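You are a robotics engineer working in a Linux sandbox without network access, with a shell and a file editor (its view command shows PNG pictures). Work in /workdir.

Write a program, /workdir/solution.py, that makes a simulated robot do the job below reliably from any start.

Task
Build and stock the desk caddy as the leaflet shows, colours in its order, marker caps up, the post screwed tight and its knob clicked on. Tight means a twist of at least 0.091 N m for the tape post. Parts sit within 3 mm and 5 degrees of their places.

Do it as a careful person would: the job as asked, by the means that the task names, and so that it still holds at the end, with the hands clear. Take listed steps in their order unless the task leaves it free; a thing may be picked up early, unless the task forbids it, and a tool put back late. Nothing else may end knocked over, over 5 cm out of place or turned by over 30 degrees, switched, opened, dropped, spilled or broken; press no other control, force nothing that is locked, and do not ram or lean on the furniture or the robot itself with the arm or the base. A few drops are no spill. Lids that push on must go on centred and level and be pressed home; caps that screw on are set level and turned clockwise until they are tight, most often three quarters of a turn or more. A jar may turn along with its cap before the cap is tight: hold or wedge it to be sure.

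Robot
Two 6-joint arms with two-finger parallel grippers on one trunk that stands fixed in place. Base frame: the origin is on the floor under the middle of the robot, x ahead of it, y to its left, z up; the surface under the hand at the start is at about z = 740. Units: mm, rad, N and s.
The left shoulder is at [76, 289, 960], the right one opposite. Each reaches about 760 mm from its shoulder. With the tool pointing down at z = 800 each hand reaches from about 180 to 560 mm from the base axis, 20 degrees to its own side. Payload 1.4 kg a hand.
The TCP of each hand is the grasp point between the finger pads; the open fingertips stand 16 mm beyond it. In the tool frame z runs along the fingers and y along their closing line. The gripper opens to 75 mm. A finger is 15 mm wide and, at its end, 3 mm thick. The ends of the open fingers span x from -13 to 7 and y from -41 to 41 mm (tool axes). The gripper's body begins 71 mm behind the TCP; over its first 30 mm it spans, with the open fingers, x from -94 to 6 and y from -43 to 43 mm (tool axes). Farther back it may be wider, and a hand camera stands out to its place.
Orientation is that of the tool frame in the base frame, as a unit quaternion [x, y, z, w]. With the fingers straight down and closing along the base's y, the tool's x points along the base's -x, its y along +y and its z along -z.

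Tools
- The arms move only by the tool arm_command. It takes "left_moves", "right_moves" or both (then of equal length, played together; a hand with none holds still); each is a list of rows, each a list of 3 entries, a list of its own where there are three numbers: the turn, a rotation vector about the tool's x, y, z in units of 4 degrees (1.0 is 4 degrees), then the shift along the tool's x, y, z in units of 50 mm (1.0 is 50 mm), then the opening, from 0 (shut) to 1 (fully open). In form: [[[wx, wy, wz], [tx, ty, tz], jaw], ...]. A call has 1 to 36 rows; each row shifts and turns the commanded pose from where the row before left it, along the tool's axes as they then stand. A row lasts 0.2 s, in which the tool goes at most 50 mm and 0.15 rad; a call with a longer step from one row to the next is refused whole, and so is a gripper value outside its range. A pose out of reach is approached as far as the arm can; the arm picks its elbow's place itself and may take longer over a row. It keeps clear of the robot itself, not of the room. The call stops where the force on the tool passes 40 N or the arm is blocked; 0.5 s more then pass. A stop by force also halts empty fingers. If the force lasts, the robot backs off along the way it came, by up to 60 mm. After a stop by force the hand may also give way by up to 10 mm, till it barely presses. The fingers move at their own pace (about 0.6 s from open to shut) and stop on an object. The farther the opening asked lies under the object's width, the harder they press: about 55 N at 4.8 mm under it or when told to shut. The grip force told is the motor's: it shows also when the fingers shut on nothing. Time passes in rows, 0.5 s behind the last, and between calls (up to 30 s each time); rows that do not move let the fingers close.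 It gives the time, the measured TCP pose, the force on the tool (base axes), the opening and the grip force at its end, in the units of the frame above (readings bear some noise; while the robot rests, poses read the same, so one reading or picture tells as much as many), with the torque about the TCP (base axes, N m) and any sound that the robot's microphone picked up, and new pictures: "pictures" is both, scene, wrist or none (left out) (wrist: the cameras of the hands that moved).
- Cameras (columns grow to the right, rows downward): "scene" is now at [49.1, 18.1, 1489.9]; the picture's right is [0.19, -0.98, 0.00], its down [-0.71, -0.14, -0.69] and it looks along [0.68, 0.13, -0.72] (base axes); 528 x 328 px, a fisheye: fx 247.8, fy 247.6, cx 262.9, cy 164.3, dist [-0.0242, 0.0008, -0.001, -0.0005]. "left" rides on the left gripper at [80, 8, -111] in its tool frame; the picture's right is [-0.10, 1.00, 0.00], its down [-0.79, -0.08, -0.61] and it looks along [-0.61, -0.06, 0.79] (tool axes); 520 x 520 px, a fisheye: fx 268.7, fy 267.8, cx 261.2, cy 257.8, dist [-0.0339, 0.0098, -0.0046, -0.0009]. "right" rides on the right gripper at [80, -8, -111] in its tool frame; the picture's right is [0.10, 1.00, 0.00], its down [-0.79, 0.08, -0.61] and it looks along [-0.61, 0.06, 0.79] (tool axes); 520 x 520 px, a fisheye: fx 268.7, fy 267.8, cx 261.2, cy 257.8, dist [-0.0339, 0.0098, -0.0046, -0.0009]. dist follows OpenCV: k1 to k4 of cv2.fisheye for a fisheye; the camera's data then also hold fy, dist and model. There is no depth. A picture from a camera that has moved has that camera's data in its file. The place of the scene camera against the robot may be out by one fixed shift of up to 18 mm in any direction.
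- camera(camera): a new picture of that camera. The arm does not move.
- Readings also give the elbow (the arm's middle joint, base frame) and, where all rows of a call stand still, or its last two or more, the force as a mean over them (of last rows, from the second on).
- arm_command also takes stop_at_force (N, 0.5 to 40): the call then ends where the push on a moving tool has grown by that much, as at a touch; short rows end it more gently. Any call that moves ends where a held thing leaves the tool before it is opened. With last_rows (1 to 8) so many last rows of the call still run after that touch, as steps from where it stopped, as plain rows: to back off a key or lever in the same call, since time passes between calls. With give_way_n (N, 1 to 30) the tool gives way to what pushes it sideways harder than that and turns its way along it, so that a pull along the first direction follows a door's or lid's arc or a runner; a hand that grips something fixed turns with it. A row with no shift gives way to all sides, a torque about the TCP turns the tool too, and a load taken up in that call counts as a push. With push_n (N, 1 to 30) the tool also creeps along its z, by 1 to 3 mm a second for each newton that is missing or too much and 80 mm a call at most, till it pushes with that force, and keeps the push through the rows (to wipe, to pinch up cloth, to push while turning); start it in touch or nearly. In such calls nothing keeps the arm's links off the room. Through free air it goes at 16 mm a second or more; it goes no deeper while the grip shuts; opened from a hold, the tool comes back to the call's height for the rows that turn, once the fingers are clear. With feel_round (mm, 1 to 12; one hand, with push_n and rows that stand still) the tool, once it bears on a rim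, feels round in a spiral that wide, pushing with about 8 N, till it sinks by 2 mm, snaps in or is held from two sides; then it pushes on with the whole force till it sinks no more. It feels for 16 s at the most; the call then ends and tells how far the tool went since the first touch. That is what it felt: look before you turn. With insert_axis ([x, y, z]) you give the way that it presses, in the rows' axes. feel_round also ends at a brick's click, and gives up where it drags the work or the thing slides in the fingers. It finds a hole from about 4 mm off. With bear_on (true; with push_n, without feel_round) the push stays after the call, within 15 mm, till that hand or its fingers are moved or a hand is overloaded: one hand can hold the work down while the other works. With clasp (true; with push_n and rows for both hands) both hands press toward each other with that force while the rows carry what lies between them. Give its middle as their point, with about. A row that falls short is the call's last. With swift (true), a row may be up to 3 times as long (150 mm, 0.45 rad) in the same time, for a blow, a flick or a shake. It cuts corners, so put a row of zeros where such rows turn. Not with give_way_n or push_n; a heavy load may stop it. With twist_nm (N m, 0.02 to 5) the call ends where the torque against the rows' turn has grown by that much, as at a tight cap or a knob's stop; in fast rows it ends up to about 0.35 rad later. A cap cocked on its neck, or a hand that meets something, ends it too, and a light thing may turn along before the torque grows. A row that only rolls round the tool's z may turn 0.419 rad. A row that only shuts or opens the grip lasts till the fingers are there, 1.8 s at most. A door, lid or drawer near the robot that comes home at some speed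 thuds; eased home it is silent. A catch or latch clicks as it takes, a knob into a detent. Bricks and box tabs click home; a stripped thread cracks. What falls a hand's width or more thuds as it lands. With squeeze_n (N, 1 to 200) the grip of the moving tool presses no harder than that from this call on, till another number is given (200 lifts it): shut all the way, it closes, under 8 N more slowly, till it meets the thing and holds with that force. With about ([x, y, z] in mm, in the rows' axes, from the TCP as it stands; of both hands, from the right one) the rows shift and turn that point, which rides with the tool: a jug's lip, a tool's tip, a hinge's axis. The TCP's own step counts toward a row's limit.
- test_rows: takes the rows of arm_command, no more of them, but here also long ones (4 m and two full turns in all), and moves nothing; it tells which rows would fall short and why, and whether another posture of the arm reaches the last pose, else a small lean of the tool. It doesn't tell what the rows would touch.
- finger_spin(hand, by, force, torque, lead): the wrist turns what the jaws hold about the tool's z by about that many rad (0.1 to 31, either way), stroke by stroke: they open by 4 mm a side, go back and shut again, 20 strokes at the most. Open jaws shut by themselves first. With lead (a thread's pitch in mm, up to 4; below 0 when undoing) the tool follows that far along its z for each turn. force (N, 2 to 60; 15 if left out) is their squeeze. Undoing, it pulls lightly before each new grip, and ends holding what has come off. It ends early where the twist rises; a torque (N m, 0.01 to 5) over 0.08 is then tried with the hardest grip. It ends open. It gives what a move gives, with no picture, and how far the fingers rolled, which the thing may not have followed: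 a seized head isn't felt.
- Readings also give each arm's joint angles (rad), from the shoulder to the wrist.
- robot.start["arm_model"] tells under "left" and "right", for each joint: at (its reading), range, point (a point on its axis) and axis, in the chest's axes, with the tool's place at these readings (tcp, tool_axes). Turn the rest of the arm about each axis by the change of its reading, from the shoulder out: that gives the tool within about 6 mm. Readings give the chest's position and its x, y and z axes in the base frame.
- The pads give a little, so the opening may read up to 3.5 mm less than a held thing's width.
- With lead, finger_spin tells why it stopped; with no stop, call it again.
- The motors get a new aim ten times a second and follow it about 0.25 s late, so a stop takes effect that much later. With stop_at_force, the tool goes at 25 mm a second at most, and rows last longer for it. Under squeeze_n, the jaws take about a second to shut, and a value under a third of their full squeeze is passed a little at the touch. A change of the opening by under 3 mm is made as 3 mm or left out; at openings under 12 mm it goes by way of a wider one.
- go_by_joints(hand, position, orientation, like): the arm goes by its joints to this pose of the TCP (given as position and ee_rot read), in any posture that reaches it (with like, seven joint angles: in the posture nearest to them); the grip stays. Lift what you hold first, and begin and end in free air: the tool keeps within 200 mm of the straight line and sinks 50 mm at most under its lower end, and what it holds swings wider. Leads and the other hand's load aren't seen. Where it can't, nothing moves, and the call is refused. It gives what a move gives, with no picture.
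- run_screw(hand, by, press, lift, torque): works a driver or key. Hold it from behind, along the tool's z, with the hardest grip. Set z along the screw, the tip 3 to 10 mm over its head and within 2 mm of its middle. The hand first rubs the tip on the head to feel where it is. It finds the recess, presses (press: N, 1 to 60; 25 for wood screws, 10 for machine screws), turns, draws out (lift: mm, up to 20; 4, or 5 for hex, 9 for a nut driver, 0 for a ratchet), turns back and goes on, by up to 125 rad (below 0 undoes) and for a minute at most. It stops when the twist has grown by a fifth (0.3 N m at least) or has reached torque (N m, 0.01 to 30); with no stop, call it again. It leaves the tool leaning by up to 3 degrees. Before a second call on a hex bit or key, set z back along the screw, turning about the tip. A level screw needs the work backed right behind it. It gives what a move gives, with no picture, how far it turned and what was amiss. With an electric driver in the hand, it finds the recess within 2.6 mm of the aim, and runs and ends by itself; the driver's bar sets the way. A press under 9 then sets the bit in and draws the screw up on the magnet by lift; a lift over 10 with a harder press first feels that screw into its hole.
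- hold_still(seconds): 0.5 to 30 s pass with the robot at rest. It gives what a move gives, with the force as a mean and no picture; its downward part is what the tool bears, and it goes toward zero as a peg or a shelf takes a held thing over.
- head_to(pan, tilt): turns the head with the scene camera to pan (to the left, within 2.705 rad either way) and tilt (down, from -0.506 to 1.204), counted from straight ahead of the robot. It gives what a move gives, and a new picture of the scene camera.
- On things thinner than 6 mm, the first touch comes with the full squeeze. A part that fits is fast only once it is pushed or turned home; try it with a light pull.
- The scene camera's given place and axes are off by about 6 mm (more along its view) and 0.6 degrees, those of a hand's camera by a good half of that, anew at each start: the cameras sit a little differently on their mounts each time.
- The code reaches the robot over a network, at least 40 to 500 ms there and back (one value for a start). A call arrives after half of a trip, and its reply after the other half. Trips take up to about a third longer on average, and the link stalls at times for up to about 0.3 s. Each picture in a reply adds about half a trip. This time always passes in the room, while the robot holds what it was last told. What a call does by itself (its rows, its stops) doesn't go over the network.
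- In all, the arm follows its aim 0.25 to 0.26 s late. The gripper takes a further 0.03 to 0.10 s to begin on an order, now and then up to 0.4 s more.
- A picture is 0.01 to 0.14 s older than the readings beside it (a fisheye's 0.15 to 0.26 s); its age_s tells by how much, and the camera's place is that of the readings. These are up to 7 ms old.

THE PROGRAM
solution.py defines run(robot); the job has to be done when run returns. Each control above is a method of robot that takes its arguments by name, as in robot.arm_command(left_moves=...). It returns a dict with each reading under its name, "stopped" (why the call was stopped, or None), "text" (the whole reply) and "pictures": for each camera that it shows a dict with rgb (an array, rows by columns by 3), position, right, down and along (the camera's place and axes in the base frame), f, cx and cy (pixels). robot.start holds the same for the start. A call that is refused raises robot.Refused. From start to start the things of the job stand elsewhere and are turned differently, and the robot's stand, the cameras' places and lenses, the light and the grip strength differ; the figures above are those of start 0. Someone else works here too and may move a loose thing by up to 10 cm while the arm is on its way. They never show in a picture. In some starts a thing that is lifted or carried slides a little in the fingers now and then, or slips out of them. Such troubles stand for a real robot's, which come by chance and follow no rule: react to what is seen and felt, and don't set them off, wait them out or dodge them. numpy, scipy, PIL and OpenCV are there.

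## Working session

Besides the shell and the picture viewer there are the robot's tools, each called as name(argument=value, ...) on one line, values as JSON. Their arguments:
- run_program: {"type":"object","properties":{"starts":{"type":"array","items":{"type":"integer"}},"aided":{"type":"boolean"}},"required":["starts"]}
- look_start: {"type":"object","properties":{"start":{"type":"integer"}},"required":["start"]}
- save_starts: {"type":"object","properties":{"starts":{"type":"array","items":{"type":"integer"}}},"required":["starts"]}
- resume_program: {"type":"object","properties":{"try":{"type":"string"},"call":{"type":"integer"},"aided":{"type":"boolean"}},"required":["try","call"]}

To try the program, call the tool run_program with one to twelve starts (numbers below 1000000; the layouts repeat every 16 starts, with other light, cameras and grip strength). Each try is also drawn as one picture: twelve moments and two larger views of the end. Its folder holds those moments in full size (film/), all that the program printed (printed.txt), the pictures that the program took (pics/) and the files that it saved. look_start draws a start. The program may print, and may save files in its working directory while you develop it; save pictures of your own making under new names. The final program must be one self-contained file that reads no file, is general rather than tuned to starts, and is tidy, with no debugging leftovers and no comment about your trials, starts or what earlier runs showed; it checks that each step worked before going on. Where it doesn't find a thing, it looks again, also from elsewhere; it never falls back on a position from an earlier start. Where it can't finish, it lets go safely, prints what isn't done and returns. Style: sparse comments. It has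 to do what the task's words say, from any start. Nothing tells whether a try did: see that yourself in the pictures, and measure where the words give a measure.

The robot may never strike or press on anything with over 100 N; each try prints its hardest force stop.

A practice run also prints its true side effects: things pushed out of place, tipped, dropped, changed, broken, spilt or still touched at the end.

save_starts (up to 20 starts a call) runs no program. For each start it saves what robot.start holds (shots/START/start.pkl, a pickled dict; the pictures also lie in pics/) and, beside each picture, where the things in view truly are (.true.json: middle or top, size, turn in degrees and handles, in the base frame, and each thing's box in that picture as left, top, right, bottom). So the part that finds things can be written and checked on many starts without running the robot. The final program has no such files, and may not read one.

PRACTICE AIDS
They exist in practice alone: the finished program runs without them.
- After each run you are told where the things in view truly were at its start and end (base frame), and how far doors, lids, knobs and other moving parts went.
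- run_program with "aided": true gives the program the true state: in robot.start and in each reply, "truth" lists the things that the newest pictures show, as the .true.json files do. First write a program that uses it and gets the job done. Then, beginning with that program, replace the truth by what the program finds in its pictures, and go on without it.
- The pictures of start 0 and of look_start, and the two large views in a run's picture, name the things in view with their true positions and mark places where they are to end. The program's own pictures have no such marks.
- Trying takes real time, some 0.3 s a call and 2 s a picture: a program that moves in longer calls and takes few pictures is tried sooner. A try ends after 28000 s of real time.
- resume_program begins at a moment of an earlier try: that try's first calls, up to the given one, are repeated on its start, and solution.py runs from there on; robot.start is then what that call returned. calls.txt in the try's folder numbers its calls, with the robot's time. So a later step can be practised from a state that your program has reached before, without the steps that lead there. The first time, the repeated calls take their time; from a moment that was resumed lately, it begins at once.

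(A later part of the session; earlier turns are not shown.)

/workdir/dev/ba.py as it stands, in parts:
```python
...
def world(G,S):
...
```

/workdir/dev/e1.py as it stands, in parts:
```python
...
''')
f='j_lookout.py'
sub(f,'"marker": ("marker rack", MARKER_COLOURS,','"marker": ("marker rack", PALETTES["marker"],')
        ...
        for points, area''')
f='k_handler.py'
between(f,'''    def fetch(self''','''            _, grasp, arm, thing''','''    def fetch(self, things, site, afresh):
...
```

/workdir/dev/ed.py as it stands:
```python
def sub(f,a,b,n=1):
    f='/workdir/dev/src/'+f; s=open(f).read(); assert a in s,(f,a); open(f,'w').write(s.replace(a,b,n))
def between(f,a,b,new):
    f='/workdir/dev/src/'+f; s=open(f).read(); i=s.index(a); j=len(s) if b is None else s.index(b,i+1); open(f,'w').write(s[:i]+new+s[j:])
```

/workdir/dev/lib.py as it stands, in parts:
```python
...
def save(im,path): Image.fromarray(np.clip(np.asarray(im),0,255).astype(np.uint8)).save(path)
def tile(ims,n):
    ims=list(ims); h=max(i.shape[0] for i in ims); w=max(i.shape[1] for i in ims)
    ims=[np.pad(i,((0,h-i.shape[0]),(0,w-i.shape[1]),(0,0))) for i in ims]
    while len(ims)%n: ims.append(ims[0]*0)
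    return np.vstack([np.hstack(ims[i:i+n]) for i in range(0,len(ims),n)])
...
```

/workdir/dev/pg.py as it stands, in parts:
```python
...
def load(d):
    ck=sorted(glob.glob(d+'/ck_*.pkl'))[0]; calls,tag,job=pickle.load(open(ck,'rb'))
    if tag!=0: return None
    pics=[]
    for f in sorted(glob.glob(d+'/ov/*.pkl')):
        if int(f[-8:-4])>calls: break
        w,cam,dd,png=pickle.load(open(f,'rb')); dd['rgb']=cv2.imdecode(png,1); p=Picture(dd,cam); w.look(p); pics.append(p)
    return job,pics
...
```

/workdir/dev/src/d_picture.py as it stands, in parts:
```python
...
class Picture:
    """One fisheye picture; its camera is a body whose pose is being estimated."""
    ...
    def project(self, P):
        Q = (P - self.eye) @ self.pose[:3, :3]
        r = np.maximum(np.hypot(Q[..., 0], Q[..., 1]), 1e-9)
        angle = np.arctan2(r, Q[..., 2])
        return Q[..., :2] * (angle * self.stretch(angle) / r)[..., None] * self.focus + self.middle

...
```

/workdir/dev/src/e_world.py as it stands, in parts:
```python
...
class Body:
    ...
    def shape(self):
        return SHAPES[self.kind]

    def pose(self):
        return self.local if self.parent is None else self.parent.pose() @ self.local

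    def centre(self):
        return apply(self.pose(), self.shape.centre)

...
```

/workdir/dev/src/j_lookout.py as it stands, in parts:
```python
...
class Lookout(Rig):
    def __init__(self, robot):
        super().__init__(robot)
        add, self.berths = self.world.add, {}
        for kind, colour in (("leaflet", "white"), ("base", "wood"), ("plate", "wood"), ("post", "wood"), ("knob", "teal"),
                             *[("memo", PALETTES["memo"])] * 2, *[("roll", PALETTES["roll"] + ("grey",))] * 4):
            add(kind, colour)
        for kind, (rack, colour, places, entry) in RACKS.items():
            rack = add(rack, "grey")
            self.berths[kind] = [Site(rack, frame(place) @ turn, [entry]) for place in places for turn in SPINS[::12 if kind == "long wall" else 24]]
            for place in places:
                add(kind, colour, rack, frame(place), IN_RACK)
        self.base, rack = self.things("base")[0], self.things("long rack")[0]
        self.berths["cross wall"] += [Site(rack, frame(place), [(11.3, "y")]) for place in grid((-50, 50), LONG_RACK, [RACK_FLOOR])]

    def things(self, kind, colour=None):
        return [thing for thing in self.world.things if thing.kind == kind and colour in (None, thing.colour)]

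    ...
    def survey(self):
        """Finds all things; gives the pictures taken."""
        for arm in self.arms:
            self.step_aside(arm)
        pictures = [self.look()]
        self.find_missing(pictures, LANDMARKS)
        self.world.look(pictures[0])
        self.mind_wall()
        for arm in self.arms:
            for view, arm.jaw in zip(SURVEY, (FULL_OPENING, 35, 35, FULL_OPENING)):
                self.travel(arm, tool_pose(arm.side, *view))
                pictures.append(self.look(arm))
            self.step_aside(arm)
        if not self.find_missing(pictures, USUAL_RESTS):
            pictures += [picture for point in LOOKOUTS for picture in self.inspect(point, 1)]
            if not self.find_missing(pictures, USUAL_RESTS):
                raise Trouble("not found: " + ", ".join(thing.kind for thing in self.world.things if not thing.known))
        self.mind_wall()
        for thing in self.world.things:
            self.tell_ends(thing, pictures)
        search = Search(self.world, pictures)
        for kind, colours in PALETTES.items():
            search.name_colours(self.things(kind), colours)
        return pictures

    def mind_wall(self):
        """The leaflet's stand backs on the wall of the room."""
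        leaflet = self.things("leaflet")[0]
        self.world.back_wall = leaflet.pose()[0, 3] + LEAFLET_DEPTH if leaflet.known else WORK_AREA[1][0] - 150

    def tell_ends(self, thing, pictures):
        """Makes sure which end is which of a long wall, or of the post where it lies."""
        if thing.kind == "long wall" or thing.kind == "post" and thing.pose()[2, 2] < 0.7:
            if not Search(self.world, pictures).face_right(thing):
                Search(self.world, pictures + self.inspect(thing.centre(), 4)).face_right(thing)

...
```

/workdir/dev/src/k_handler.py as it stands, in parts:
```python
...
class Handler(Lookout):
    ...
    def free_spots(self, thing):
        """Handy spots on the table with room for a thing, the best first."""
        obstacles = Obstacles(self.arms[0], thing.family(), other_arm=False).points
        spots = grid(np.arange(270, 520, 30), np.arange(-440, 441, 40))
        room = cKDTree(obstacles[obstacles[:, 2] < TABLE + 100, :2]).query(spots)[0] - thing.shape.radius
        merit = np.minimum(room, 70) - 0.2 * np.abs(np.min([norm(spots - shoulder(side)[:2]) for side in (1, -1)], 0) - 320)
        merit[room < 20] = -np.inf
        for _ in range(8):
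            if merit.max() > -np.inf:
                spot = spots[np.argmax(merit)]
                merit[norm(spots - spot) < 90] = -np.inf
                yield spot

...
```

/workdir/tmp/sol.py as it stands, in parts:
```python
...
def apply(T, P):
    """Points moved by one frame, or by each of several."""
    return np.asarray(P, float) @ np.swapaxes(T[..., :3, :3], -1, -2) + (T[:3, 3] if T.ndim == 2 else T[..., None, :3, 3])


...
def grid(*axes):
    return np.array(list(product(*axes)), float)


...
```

View /workdir/tmp/a.png

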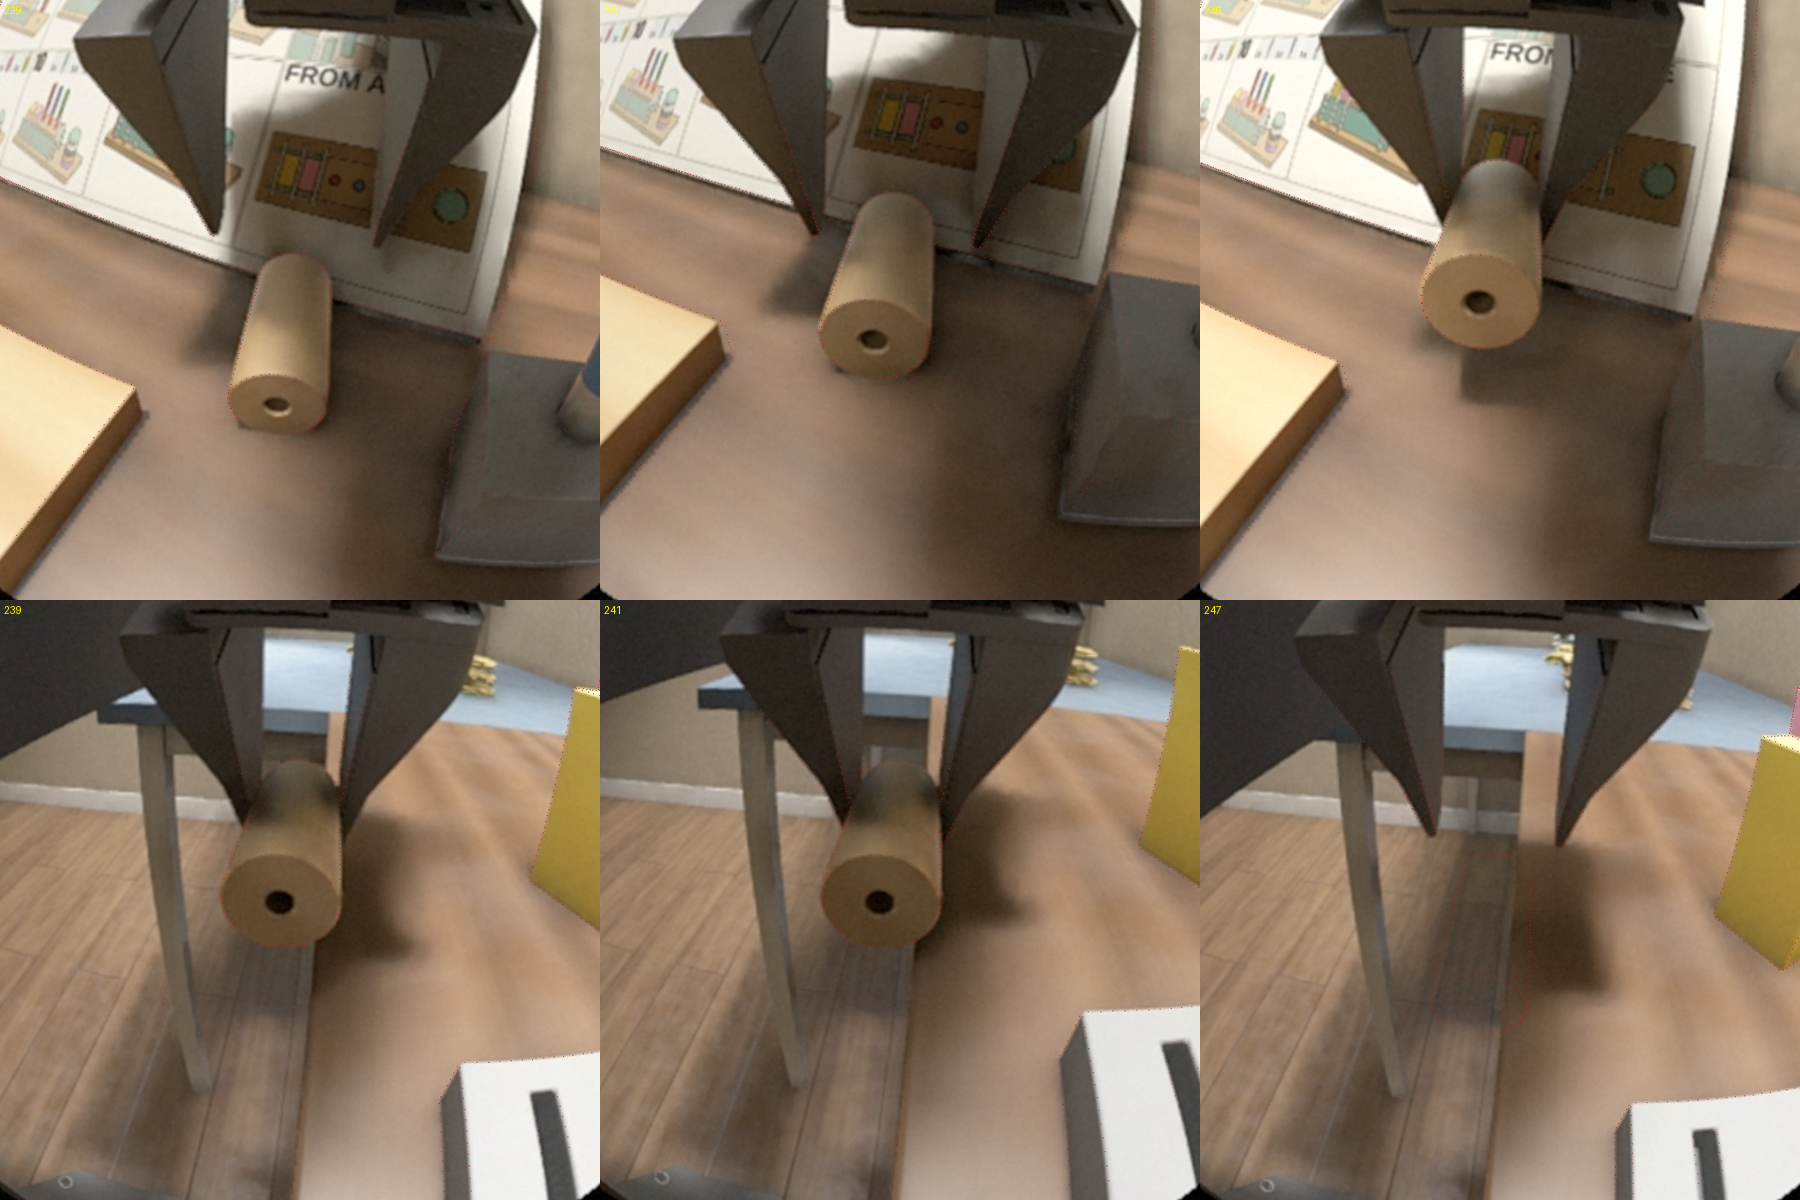

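```bash
cd /workdir/dev && cat > tb.py <<'EOT'
from pg import *
from scipy.spatial import ConvexHull
D={}
for r in (40,41,42,43,47):
    for d in glob.glob(f'/workdir/runs/{r:03d}_*'): D[int(d.split('start')[1])%16]=d
ims=[]; k=0.33
for L in range(16):
    d=D[L]; ck=sorted(glob.glob(d+'/ck_*.pkl'))[0]; calls,tag,job=pickle.load(open(ck,'rb'))
    f=sorted(glob.glob(d+'/ov/*.pkl'))[0]; w,cam,dd,png=pickle.load(open(f,'rb')); dd['rgb']=cv2.imdecode(png,1); p=Picture(dd,job.head)
    xs=np.arange(900,60,-1/k); ys=np.arange(720,-720,-1/k); P=np.stack([*np.meshgrid(xs,ys,indexing='ij'),np.full((len(xs),len(ys)),740.)],-1)
    uv=p.project(P).astype(np.float32); im=cv2.remap(p.rgb,uv[...,0],uv[...,1],cv2.INTER_LINEAR)
    px=lambda Q: np.c_[(720-Q[:,1])*k,(900-Q[:,0])*k].round().astype(np.int32)
    F=np.concatenate([apply(t.pose(),t.shape.skin) for t in job.world.things]); F=F[F[:,2]<745]
    H=F[ConvexHull(F[:,:2]).vertices]; cv2.polylines(im,[px(H)],True,(255,0,0)); cv2.polylines(im,[px(np.array([(270,-440),(510,-440),(510,440),(270,440)]))],True,(0,0,255))
    cv2.putText(im,str(L),(4,16),0,.6,(255,255,0),2); ims.append(im); print(L,F[:,:2].min(0).round(),F[:,:2].max(0).round())
save(tile(ims,4),'/workdir/tmp/a.png')
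EOT
python tb.py; grep -h "plan .*) $" /workdir/runs/04[0-7]_*/log.txt | grep -v "None $" | grep -v wall | awk '{print $3,$4,$(NF-2),$(NF-1)}' | sed 's/ left\| right//' | sort | uniq -c | sort -k2 | head -50
```

```text
0 [ 217. -499.] [728. 361.]
1 [ 294. -431.] [853. 452.]
2 [ 192. -544.] [735. 334.]
3 [ 286. -399.] [825. 495.]
4 [ 251. -379.] [772. 410.]
5 [ 215. -419.] [785. 422.]
6 [ 246. -311.] [778. 513.]
7 [ 301. -501.] [838. 378.]
8 [ 185. -411.] [721. 397.]
9 [ 204. -363.] [798. 464.]
10 [ 186. -370.] [733. 443.]
11 [ 288. -448.] [844. 394.]
12 [ 215. -317.] [774. 540.]
13 [ 264. -443.] [789. 410.]
14 [ 229. -348.] [776. 457.]
15 [ 186. -375.] [711. 431.]
      1 orange roll (420.0 -120.0
      2 pink memo (270.0 440.0
      1 pink memo (300.0 320.0
      8 pink memo (330.0 280.0
      2 pink memo (330.0 440.0
      3 pink memo (360.0 280.0
      1 pink memo (360.0 400.0
      2 pink memo (390.0 280.0
      7 plate (270.0 120.0
      2 plate (270.0 160.0
      2 plate (270.0 240.0
      2 plate (270.0 80.0
      1 post (242.7 107.3
      2 post (270.0 -281.4
      3 post (270.0 -321.4
      2 post (270.0 -401.4
      3 post (270.0 121.4
      1 post (327.3 -412.7
      1 post (360.0 -200.0
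      1 post (360.0 -281.4
      1 post (360.0 -321.4
      4 post (360.0 -361.4
      1 post (390.0 -280.0
      1 post (390.0 -320.0
      1 post (420.0 -360.0
      1 post (420.0 -400.0
      4 post (450.0 -360.0
      1 post (450.0 -361.4
      1 post (507.3 -372.7
      1 post (510.0 -321.4
      1 post (537.3 -412.7
      1 purple roll (360.0 -120.0
      1 purple roll (360.0 -160.0
      1 purple roll (390.0 -120.0
      1 purple roll (390.0 -160.0
      1 red marker (496.8 -310.8
      1 white roll (300.0 -120.0
      1 yellow memo (270.0 -160.0
      1 yellow memo (300.0 -160.0
      1 yellow memo (360.0 -160.0
```

View /workdir/tmp/a.png

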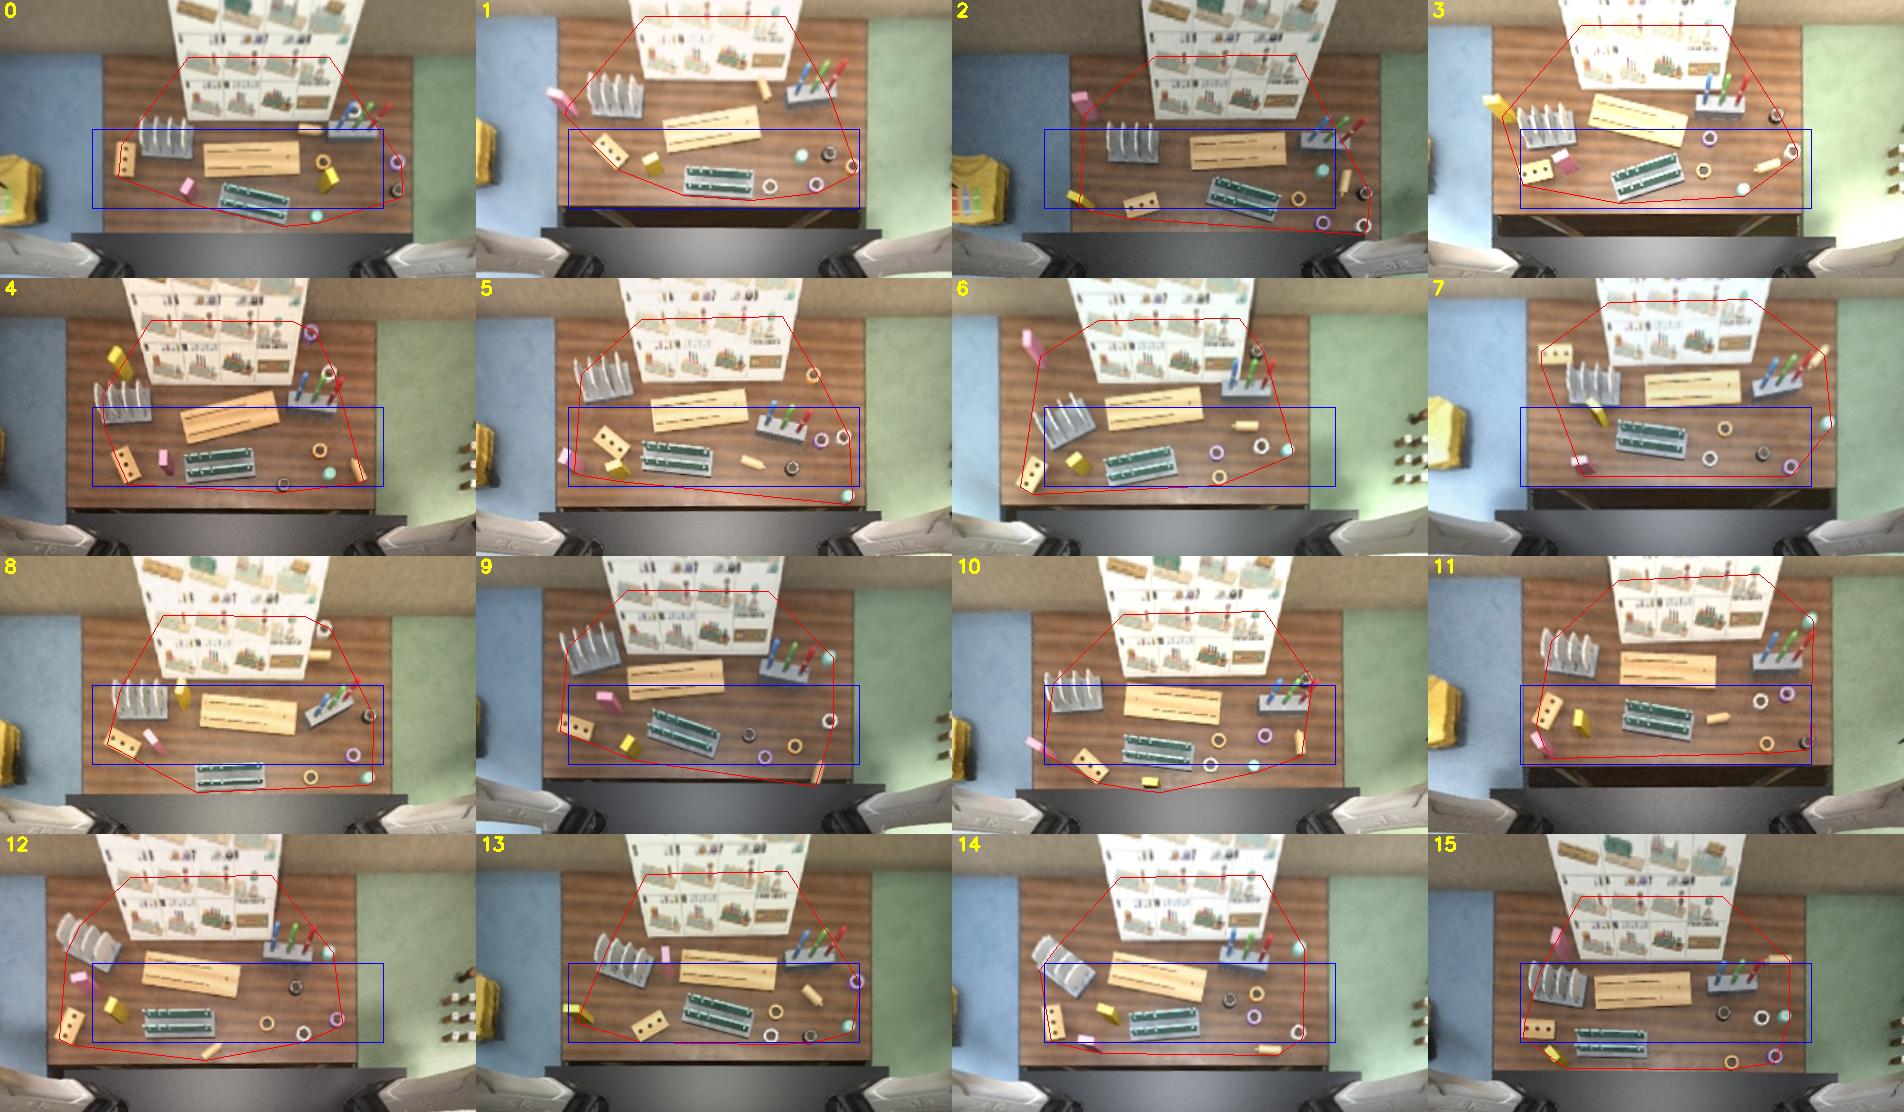

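```bash
cd /workdir/dev && cat shake.py; cat dry.py | head -70
```

```text
from dry import *
import dry
def mk(seed):
    def shake(job):
        rng=np.random.default_rng(seed); b=job.base
        d=np.array([rng.uniform(4,14),rng.uniform(-10,10),0]); a=rng.choice((-1,1))*rng.uniform(2,6)*DEG
        b.local=shifted(turned(b.local,a*Z,b.centre()),d)
        rel=job.release
        def release(arm,site):
            t=arm.held; rel(arm,site)
            if site.parent is b and t.kind in('memo','marker'): t.local=shifted(turned(t.local,rng.normal(size=3)*(1,1,0)*0.5*DEG,t.local[:3,3]),rng.uniform(-1.5,1.5,3)*(1,1,0))
        job.release=release
    return shake
for n in sys.argv[2:]: run(int(n),shake=mk(int(sys.argv[1])*16+int(n)))
from lib import *
import lib,traceback
lib.record=lambda *a:None
class Mock:
    class Refused(Exception): pass
    def __init__(s,start):
        s.start=start; s.T={n:read_pose(start,n) for n in('left','right')}; s.w={'left':75.,'right':75.}; s.grip=10; s.rows=0; s.calls=0; s.hits=[]
    def reply(s):
        r={'stopped':None,'heard':'snap'}; s.calls+=1
        for n in s.T:
            r[n+'_position']=s.T[n][:3,3]; r[n+'_ee_rot']=Rotation.from_matrix(s.T[n][:3,:3]).as_quat(); r[n+'_gripper_width']=s.w[n]
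            r[n+'_force']=r[n+'_wrist_torque']=(0,0,0.6); r[n+'_grip_force']=0
        return r
    def go_by_joints(s,hand,position,orientation):
        s.T[hand]=frame(position,Rotation.from_quat(orientation).as_matrix()); return s.reply()
    def arm_command(s,**k):
        for n in s.T:
            for w,t,j in k.get(n+'_moves',[]):
                s.T[n]=s.T[n]@frame(np.array(t)*50,rot(np.array(w)*4*DEG,1.0)); s.w[n]=j*75 if j else s.grip; s.rows+=1
        return s.reply()
class Dry(Job):
    def look(s,arm=None): pass
    def sight(s,*a,**k): pass
    def check_seat(s,*a): pass
    def watch_load(s,*a): pass
    def shut_on(s,arm,thing,grasp): s.robot.grip=grasp.width-1; super().shut_on(arm,thing,grasp)
    def follow(s,arm,qs,free=True,newtons=0):
        e=ease(arm,arm.true_pose(np.array(qs)))[0].min()
        if e<-0.16: note('UNREACH',e,traceback.extract_stack()[-3].name); s.warn.append('U%.2f'%e)
        return super().follow(arm,qs,free,0)
def load(n,jitter=None):
    start=survey_log(16+n)[-1][2]; job=Dry(Mock(start)); job.warn=[]; w=job.world
    for a in job.arms:
        a.band=np.zeros(6); a.learn=lambda:None; a.errors[PLAY]=0
    L=pickle.load(open(f'../tmp/lay{n}.pkl','rb')); todo=list(w.things)
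    for k,c,kn,p,l in L:
        t=next(t for t in todo if t.kind==k); todo.remove(t); t.colour=c if k in('roll','memo','marker') else t.colour; t.local=l; t.known=kn
    job.mind_wall(); job.screwed=5.0; return job
ORDER=dict(roll=("purple","orange","black","white"),memo=("yellow","pink"),marker=("red","blue","green"))
lib.checkpoint=lambda *a:None
def run(n,verbose=False,shake=None):
    job=load(n); out=[]; t0=time.time(); LOG['f']=sys.stdout if verbose else None
    if shake: shake(job)
    plan=job.plan
    def logged(*a,**k):
        p=plan(*a,**k); out.append('%s%s%.1f/%d%s'%(p.thing.kind[:2],p.arm.name[0].upper(),p.score,np.degrees(np.arccos(-p.grasp.tool[2,2])),'*'*bool(p.stopover)+'H'*bool(p.takes))); return p
    job.plan=logged
    for arm in job.arms: job.step_aside(arm)
    job.steps=job.list_steps(ORDER)
    for i,step in enumerate(job.steps):
        try:
            job.take_step(i)
        except Trouble as e:
            out.append('!!%s!!'%str(e).replace('no hand can bring the','NO').replace("can't be had the right way",'LOOP')); t=next(t for t in job.things(step.kind,step.colour) if t not in job.placed.values())
            for a in job.arms:
                a.held=None; a.command=job.robot.T[a.name]=tool_pose(a.side,*ASIDE); a.read(job.robot.reply())
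            t.put(job.base,step.site.local,np.zeros(6)); job.placed[i]=t
    try: job.check_caddy(); job.stand_clear()
    except Trouble as e: out.append('!!end %s'%e)
    print(n,'%.0fs'%(time.time()-t0),*[o for i,o in enumerate(out) if ('a' in sys.argv or o[0] in '!a' or '*' in o or float(o[3:].split('/')[0])<1.05) and '-3' not in o],*job.warn,flush=True)
if __name__=='__main__':
    os.chdir('/workdir/dev')
    for n in sys.argv[1:]:
        if n.isdigit(): run(int(n),'v' in sys.argv)
```

```bash
cd /workdir/dev && (OMP_NUM_THREADS=1 OPENBLAS_NUM_THREADS=1 python dry.py 0 1 2 3 4 5 6 7 > ../tmp/d0.txt 2>&1 & OMP_NUM_THREADS=1 OPENBLAS_NUM_THREADS=1 python dry.py 8 9 10 11 12 13 14 15 > ../tmp/d1.txt 2>&1; wait); cat ../tmp/d0.txt ../tmp/d1.txt | cut -c1-200
cat > _e.py <<'EOT'
from ed import *
sub('j_lookout.py','''        self.mind_wall()
        for thing in self.world.things:
            self.tell_ends''','''        self.mind_wall()
        self.mind_edges()
        for thing in self.world.things:
            self.tell_ends''')
sub('j_lookout.py','''    def tell_ends(''','''    def mind_edges(self):
        """The table is only known to reach as far as things rest on it."""
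        places = [thing.centre()[:2] for thing in self.world.things]
        self.table = np.min(places, 0) + 10, np.max(places, 0) - 10

    def tell_ends(''')
sub('j_lookout.py','''        add, self.berths = self.world.add, {}''','''        add, self.berths, self.table = self.world.add, {}, None''')
sub('k_handler.py','''        spots = grid(np.arange(270, 520, 30), np.arange(-440, 441, 40))
''','''        spots = np.clip(grid(np.arange(270, 520, 30), np.arange(-440, 441, 40)), *self.table)
''')
EOT
python _e.py; sed -i 's/job.mind_wall(); job.screwed/job.mind_wall(); job.mind_edges(); job.screwed/' dry.py
(OMP_NUM_THREADS=1 OPENBLAS_NUM_THREADS=1 python dry.py 0 1 2 3 4 5 6 7 > ../tmp/d0.txt 2>&1 & OMP_NUM_THREADS=1 OPENBLAS_NUM_THREADS=1 python dry.py 8 9 10 11 12 13 14 15 > ../tmp/d1.txt 2>&1; wait); echo NEW; cat ../tmp/d0.txt ../tmp/d1.txt | cut -c1-200
```

```text
0 32s poR1.4/100* roR0.9/10
1 22s poR1.9/119*
2 28s poR2.4/80*
3 19s loR0.4/50 plL0.1/19 meL0.7/40 maR0.8/50
4 34s poR2.6/80* roR1.2/45*
5 13s
6 13s roR1.0/45
7 30s loL0.7/50 crL2.6/10* plL0.2/19* poR1.2/119* meR0.8/40
8 47s poR1.5/100*
9 12s maR1.0/50
10 36s loL1.0/19 loL0.9/29 poR2.2/90*
11 14s loR1.0/50 plL0.9/19
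12 15s
13 26s poR3.0/50*
14 16s
15 17s
NEW
0 32s poR1.4/100* roR0.9/10
1 21s poR2.7/119*
2 29s poR2.4/80*
3 20s loR0.4/50 plL0.1/19 meL0.7/40 maR0.8/50
4 33s poR2.6/80* roR1.2/45*
5 13s
6 13s roR1.0/45
7 32s loL0.7/50 crL2.6/10* plL-0.7/19* plL0.3/45 poR1.2/119* meR0.8/40
8 47s poR1.5/100*
9 12s maR1.0/50
10 35s loL1.0/19 loL0.9/29 poR2.3/90*
11 14s loR1.0/50 plL0.9/19
12 15s
13 27s poR3.0/50*
14 16s
15 18s
```

```bash
cd /workdir/dev && python dry.py 7 v 2>&1 | grep -E "plan (plate|post)" | cut -c1-160; grep -hE "plan plate" ../runs/04[0-7]_start{87,103,119,135,151,215}/log.txt 2>/dev/null | cut -c1-130; python - <<'EOT'
from dry import *
job=load(7); p=job.things('plate')[0]; print(job.table); print([s for s in job.free_spots(p)])
for t in job.world.things:
    if t.parent is None: print(t.kind,t.centre().round())
EOT
```

```text
[0] plan plate left -0.73 lean 20.00 (2.4 0.0 22.6) (390.0 324.3 740.0) 
[0] plan plate left 0.29 lean 45.00 (-4.9 0.0 20.9) None 
[0] plan post right 1.22 lean 120.00 (-6.1 0.0 20.5) (360.0 -401.4 753.2) 
[0] plan post right 1.61 lean 60.00 (-6.1 0.0 55.5) None 
[214] plan plate left 0.18 lean 20.00 (2.4 0.0 22.6) (270.0 120.0 740.0) 
[237] plan plate right 1.51 lean 20.00 (2.4 0.0 22.6) None 
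[328] plan plate left -0.02 lean 20.00 (2.4 0.0 22.6) (270.0 120.0 740.0) 
[350] plan plate right 1.39 lean 20.00 (2.4 0.0 22.6) None 
[264] plan plate left -0.04 lean 20.00 (2.4 0.0 22.6) (270.0 80.0 740.0) 
[290] plan plate left -0.28 lean 30.00 (3.5 0.0 22.1) (270.0 80.0 740.0) 
[313] plan plate right 0.89 lean 45.00 (-4.9 0.0 20.9) None 
[335] plan plate right 0.93 lean 10.00 (16.2 0.0 22.9) None 
[219] plan plate left -0.03 lean 20.00 (2.4 0.0 22.6) (270.0 120.0 740.0) 
[241] plan plate right 1.42 lean 20.00 (2.4 0.0 22.6) None 
[246] plan plate left -0.07 lean 20.00 (2.4 0.0 22.6) (270.0 120.0 740.0) 
[269] plan plate right 1.37 lean 20.00 (2.4 0.0 22.6) None 
[211] plan plate left -0.05 lean 20.00 (2.4 0.0 22.6) (270.0 120.0 740.0) 
[233] plan plate right 1.42 lean 20.00 (2.4 0.0 22.6) None 
(array([ 304.94, -472.94]), array([706.92, 324.34]))
[array([390.  , 324.34]), array([ 420., -360.])]
leaflet [717. -38. 872.]
base [537. -75. 753.]
plate [636. 334. 748.]
post [ 637. -452.  753.]
knob [ 441. -483.  750.]
memo [447. 201. 779.]
memo [295. 235. 779.]
roll [ 308. -369.  748.]
roll [ 330. -126.  748.]
roll [ 420. -170.  748.]
roll [ 346. -288.  748.]
long rack [380.  47. 748.]
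cross rack [538. 217. 747.]
marker rack [ 535. -316.  757.]
```

```bash
cd /workdir; ls dev dev/src; wc -l dev/src/*; cat dev/ed.py; grep -n "free_spots" -r dev/src
```

```text
dev:
__pycache__
_e.py
_t.py
b1.py
ba.py
build.py
d1.py
d2.py
d3.py
d4.py
d5.py
d6.py
d7.py
d8.py
d9.py
dry.py
dry16.sh
dv.py
e1.py
ed.py
ent.py
explib.py
f1.py
f2.py
f3.py
f4.py
f5.py
fan.py
fing.py
fitshape.py
full.py
harness.sh
k2.py
k3.py
k4.py
k5.py
k6.py
k7.py
k8.py
kfit.py
kin.py
kn.py
kp.py
l1.py
lib.py
lv.py
m1.py
m2.py
m3.py
m4.py
m5.py
m6.py
mk.py
old
old_geom.py
ov.py
pg.py
pg2.py
plot.py
pv.py
pw.py
run16.sh
s1.py
s2.py
s3.py
s4.py
s5.py
s6.py
sc.py
sc2.py
sc3.py
sc4.py
shake.py
shp.py
slides.py
src
st.py
st2.py
st3.py
st4.py
t1.py
t2.py
t3.py
t4.py
t5.py
t6.py
tb.py
tr.sh
truth.py
util.py
w1.py
wg.py
wg2.py
wg3.py
wg4.py
wg5.py
z.py
z2.py

dev/src:
a_geom.py
b_parts.py
c_kin.py
d_picture.py
e_world.py
f_arm.py
g_search.py
h_plan.py
i_rig.py
j_lookout.py
k_handler.py
l_job.py
   272 dev/src/a_geom.py
   177 dev/src/b_parts.py
    66 dev/src/c_kin.py
   132 dev/src/d_picture.py
   299 dev/src/e_world.py
   149 dev/src/f_arm.py
   234 dev/src/g_search.py
   307 dev/src/h_plan.py
   152 dev/src/i_rig.py
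   212 dev/src/j_lookout.py
   331 dev/src/k_handler.py
   221 dev/src/l_job.py
  2552 total
def sub(f,a,b,n=1):
    f='/workdir/dev/src/'+f; s=open(f).read(); assert a in s,(f,a); open(f,'w').write(s.replace(a,b,n))
def between(f,a,b,new):
    f='/workdir/dev/src/'+f; s=open(f).read(); i=s.index(a); j=len(s) if b is None else s.index(b,i+1); open(f,'w').write(s[:i]+new+s[j:])
dev/src/k_handler.py:28:    def free_spots(self, thing):
dev/src/k_handler.py:46:        return [Site(None, flat(*spot, 0, turn) @ rest) for spot in self.free_spots(thing) for rest, turns in USUAL_RESTS[thing.kind]
dev/src/k_handler.py:318:        for spot in self.free_spots(thing):
```

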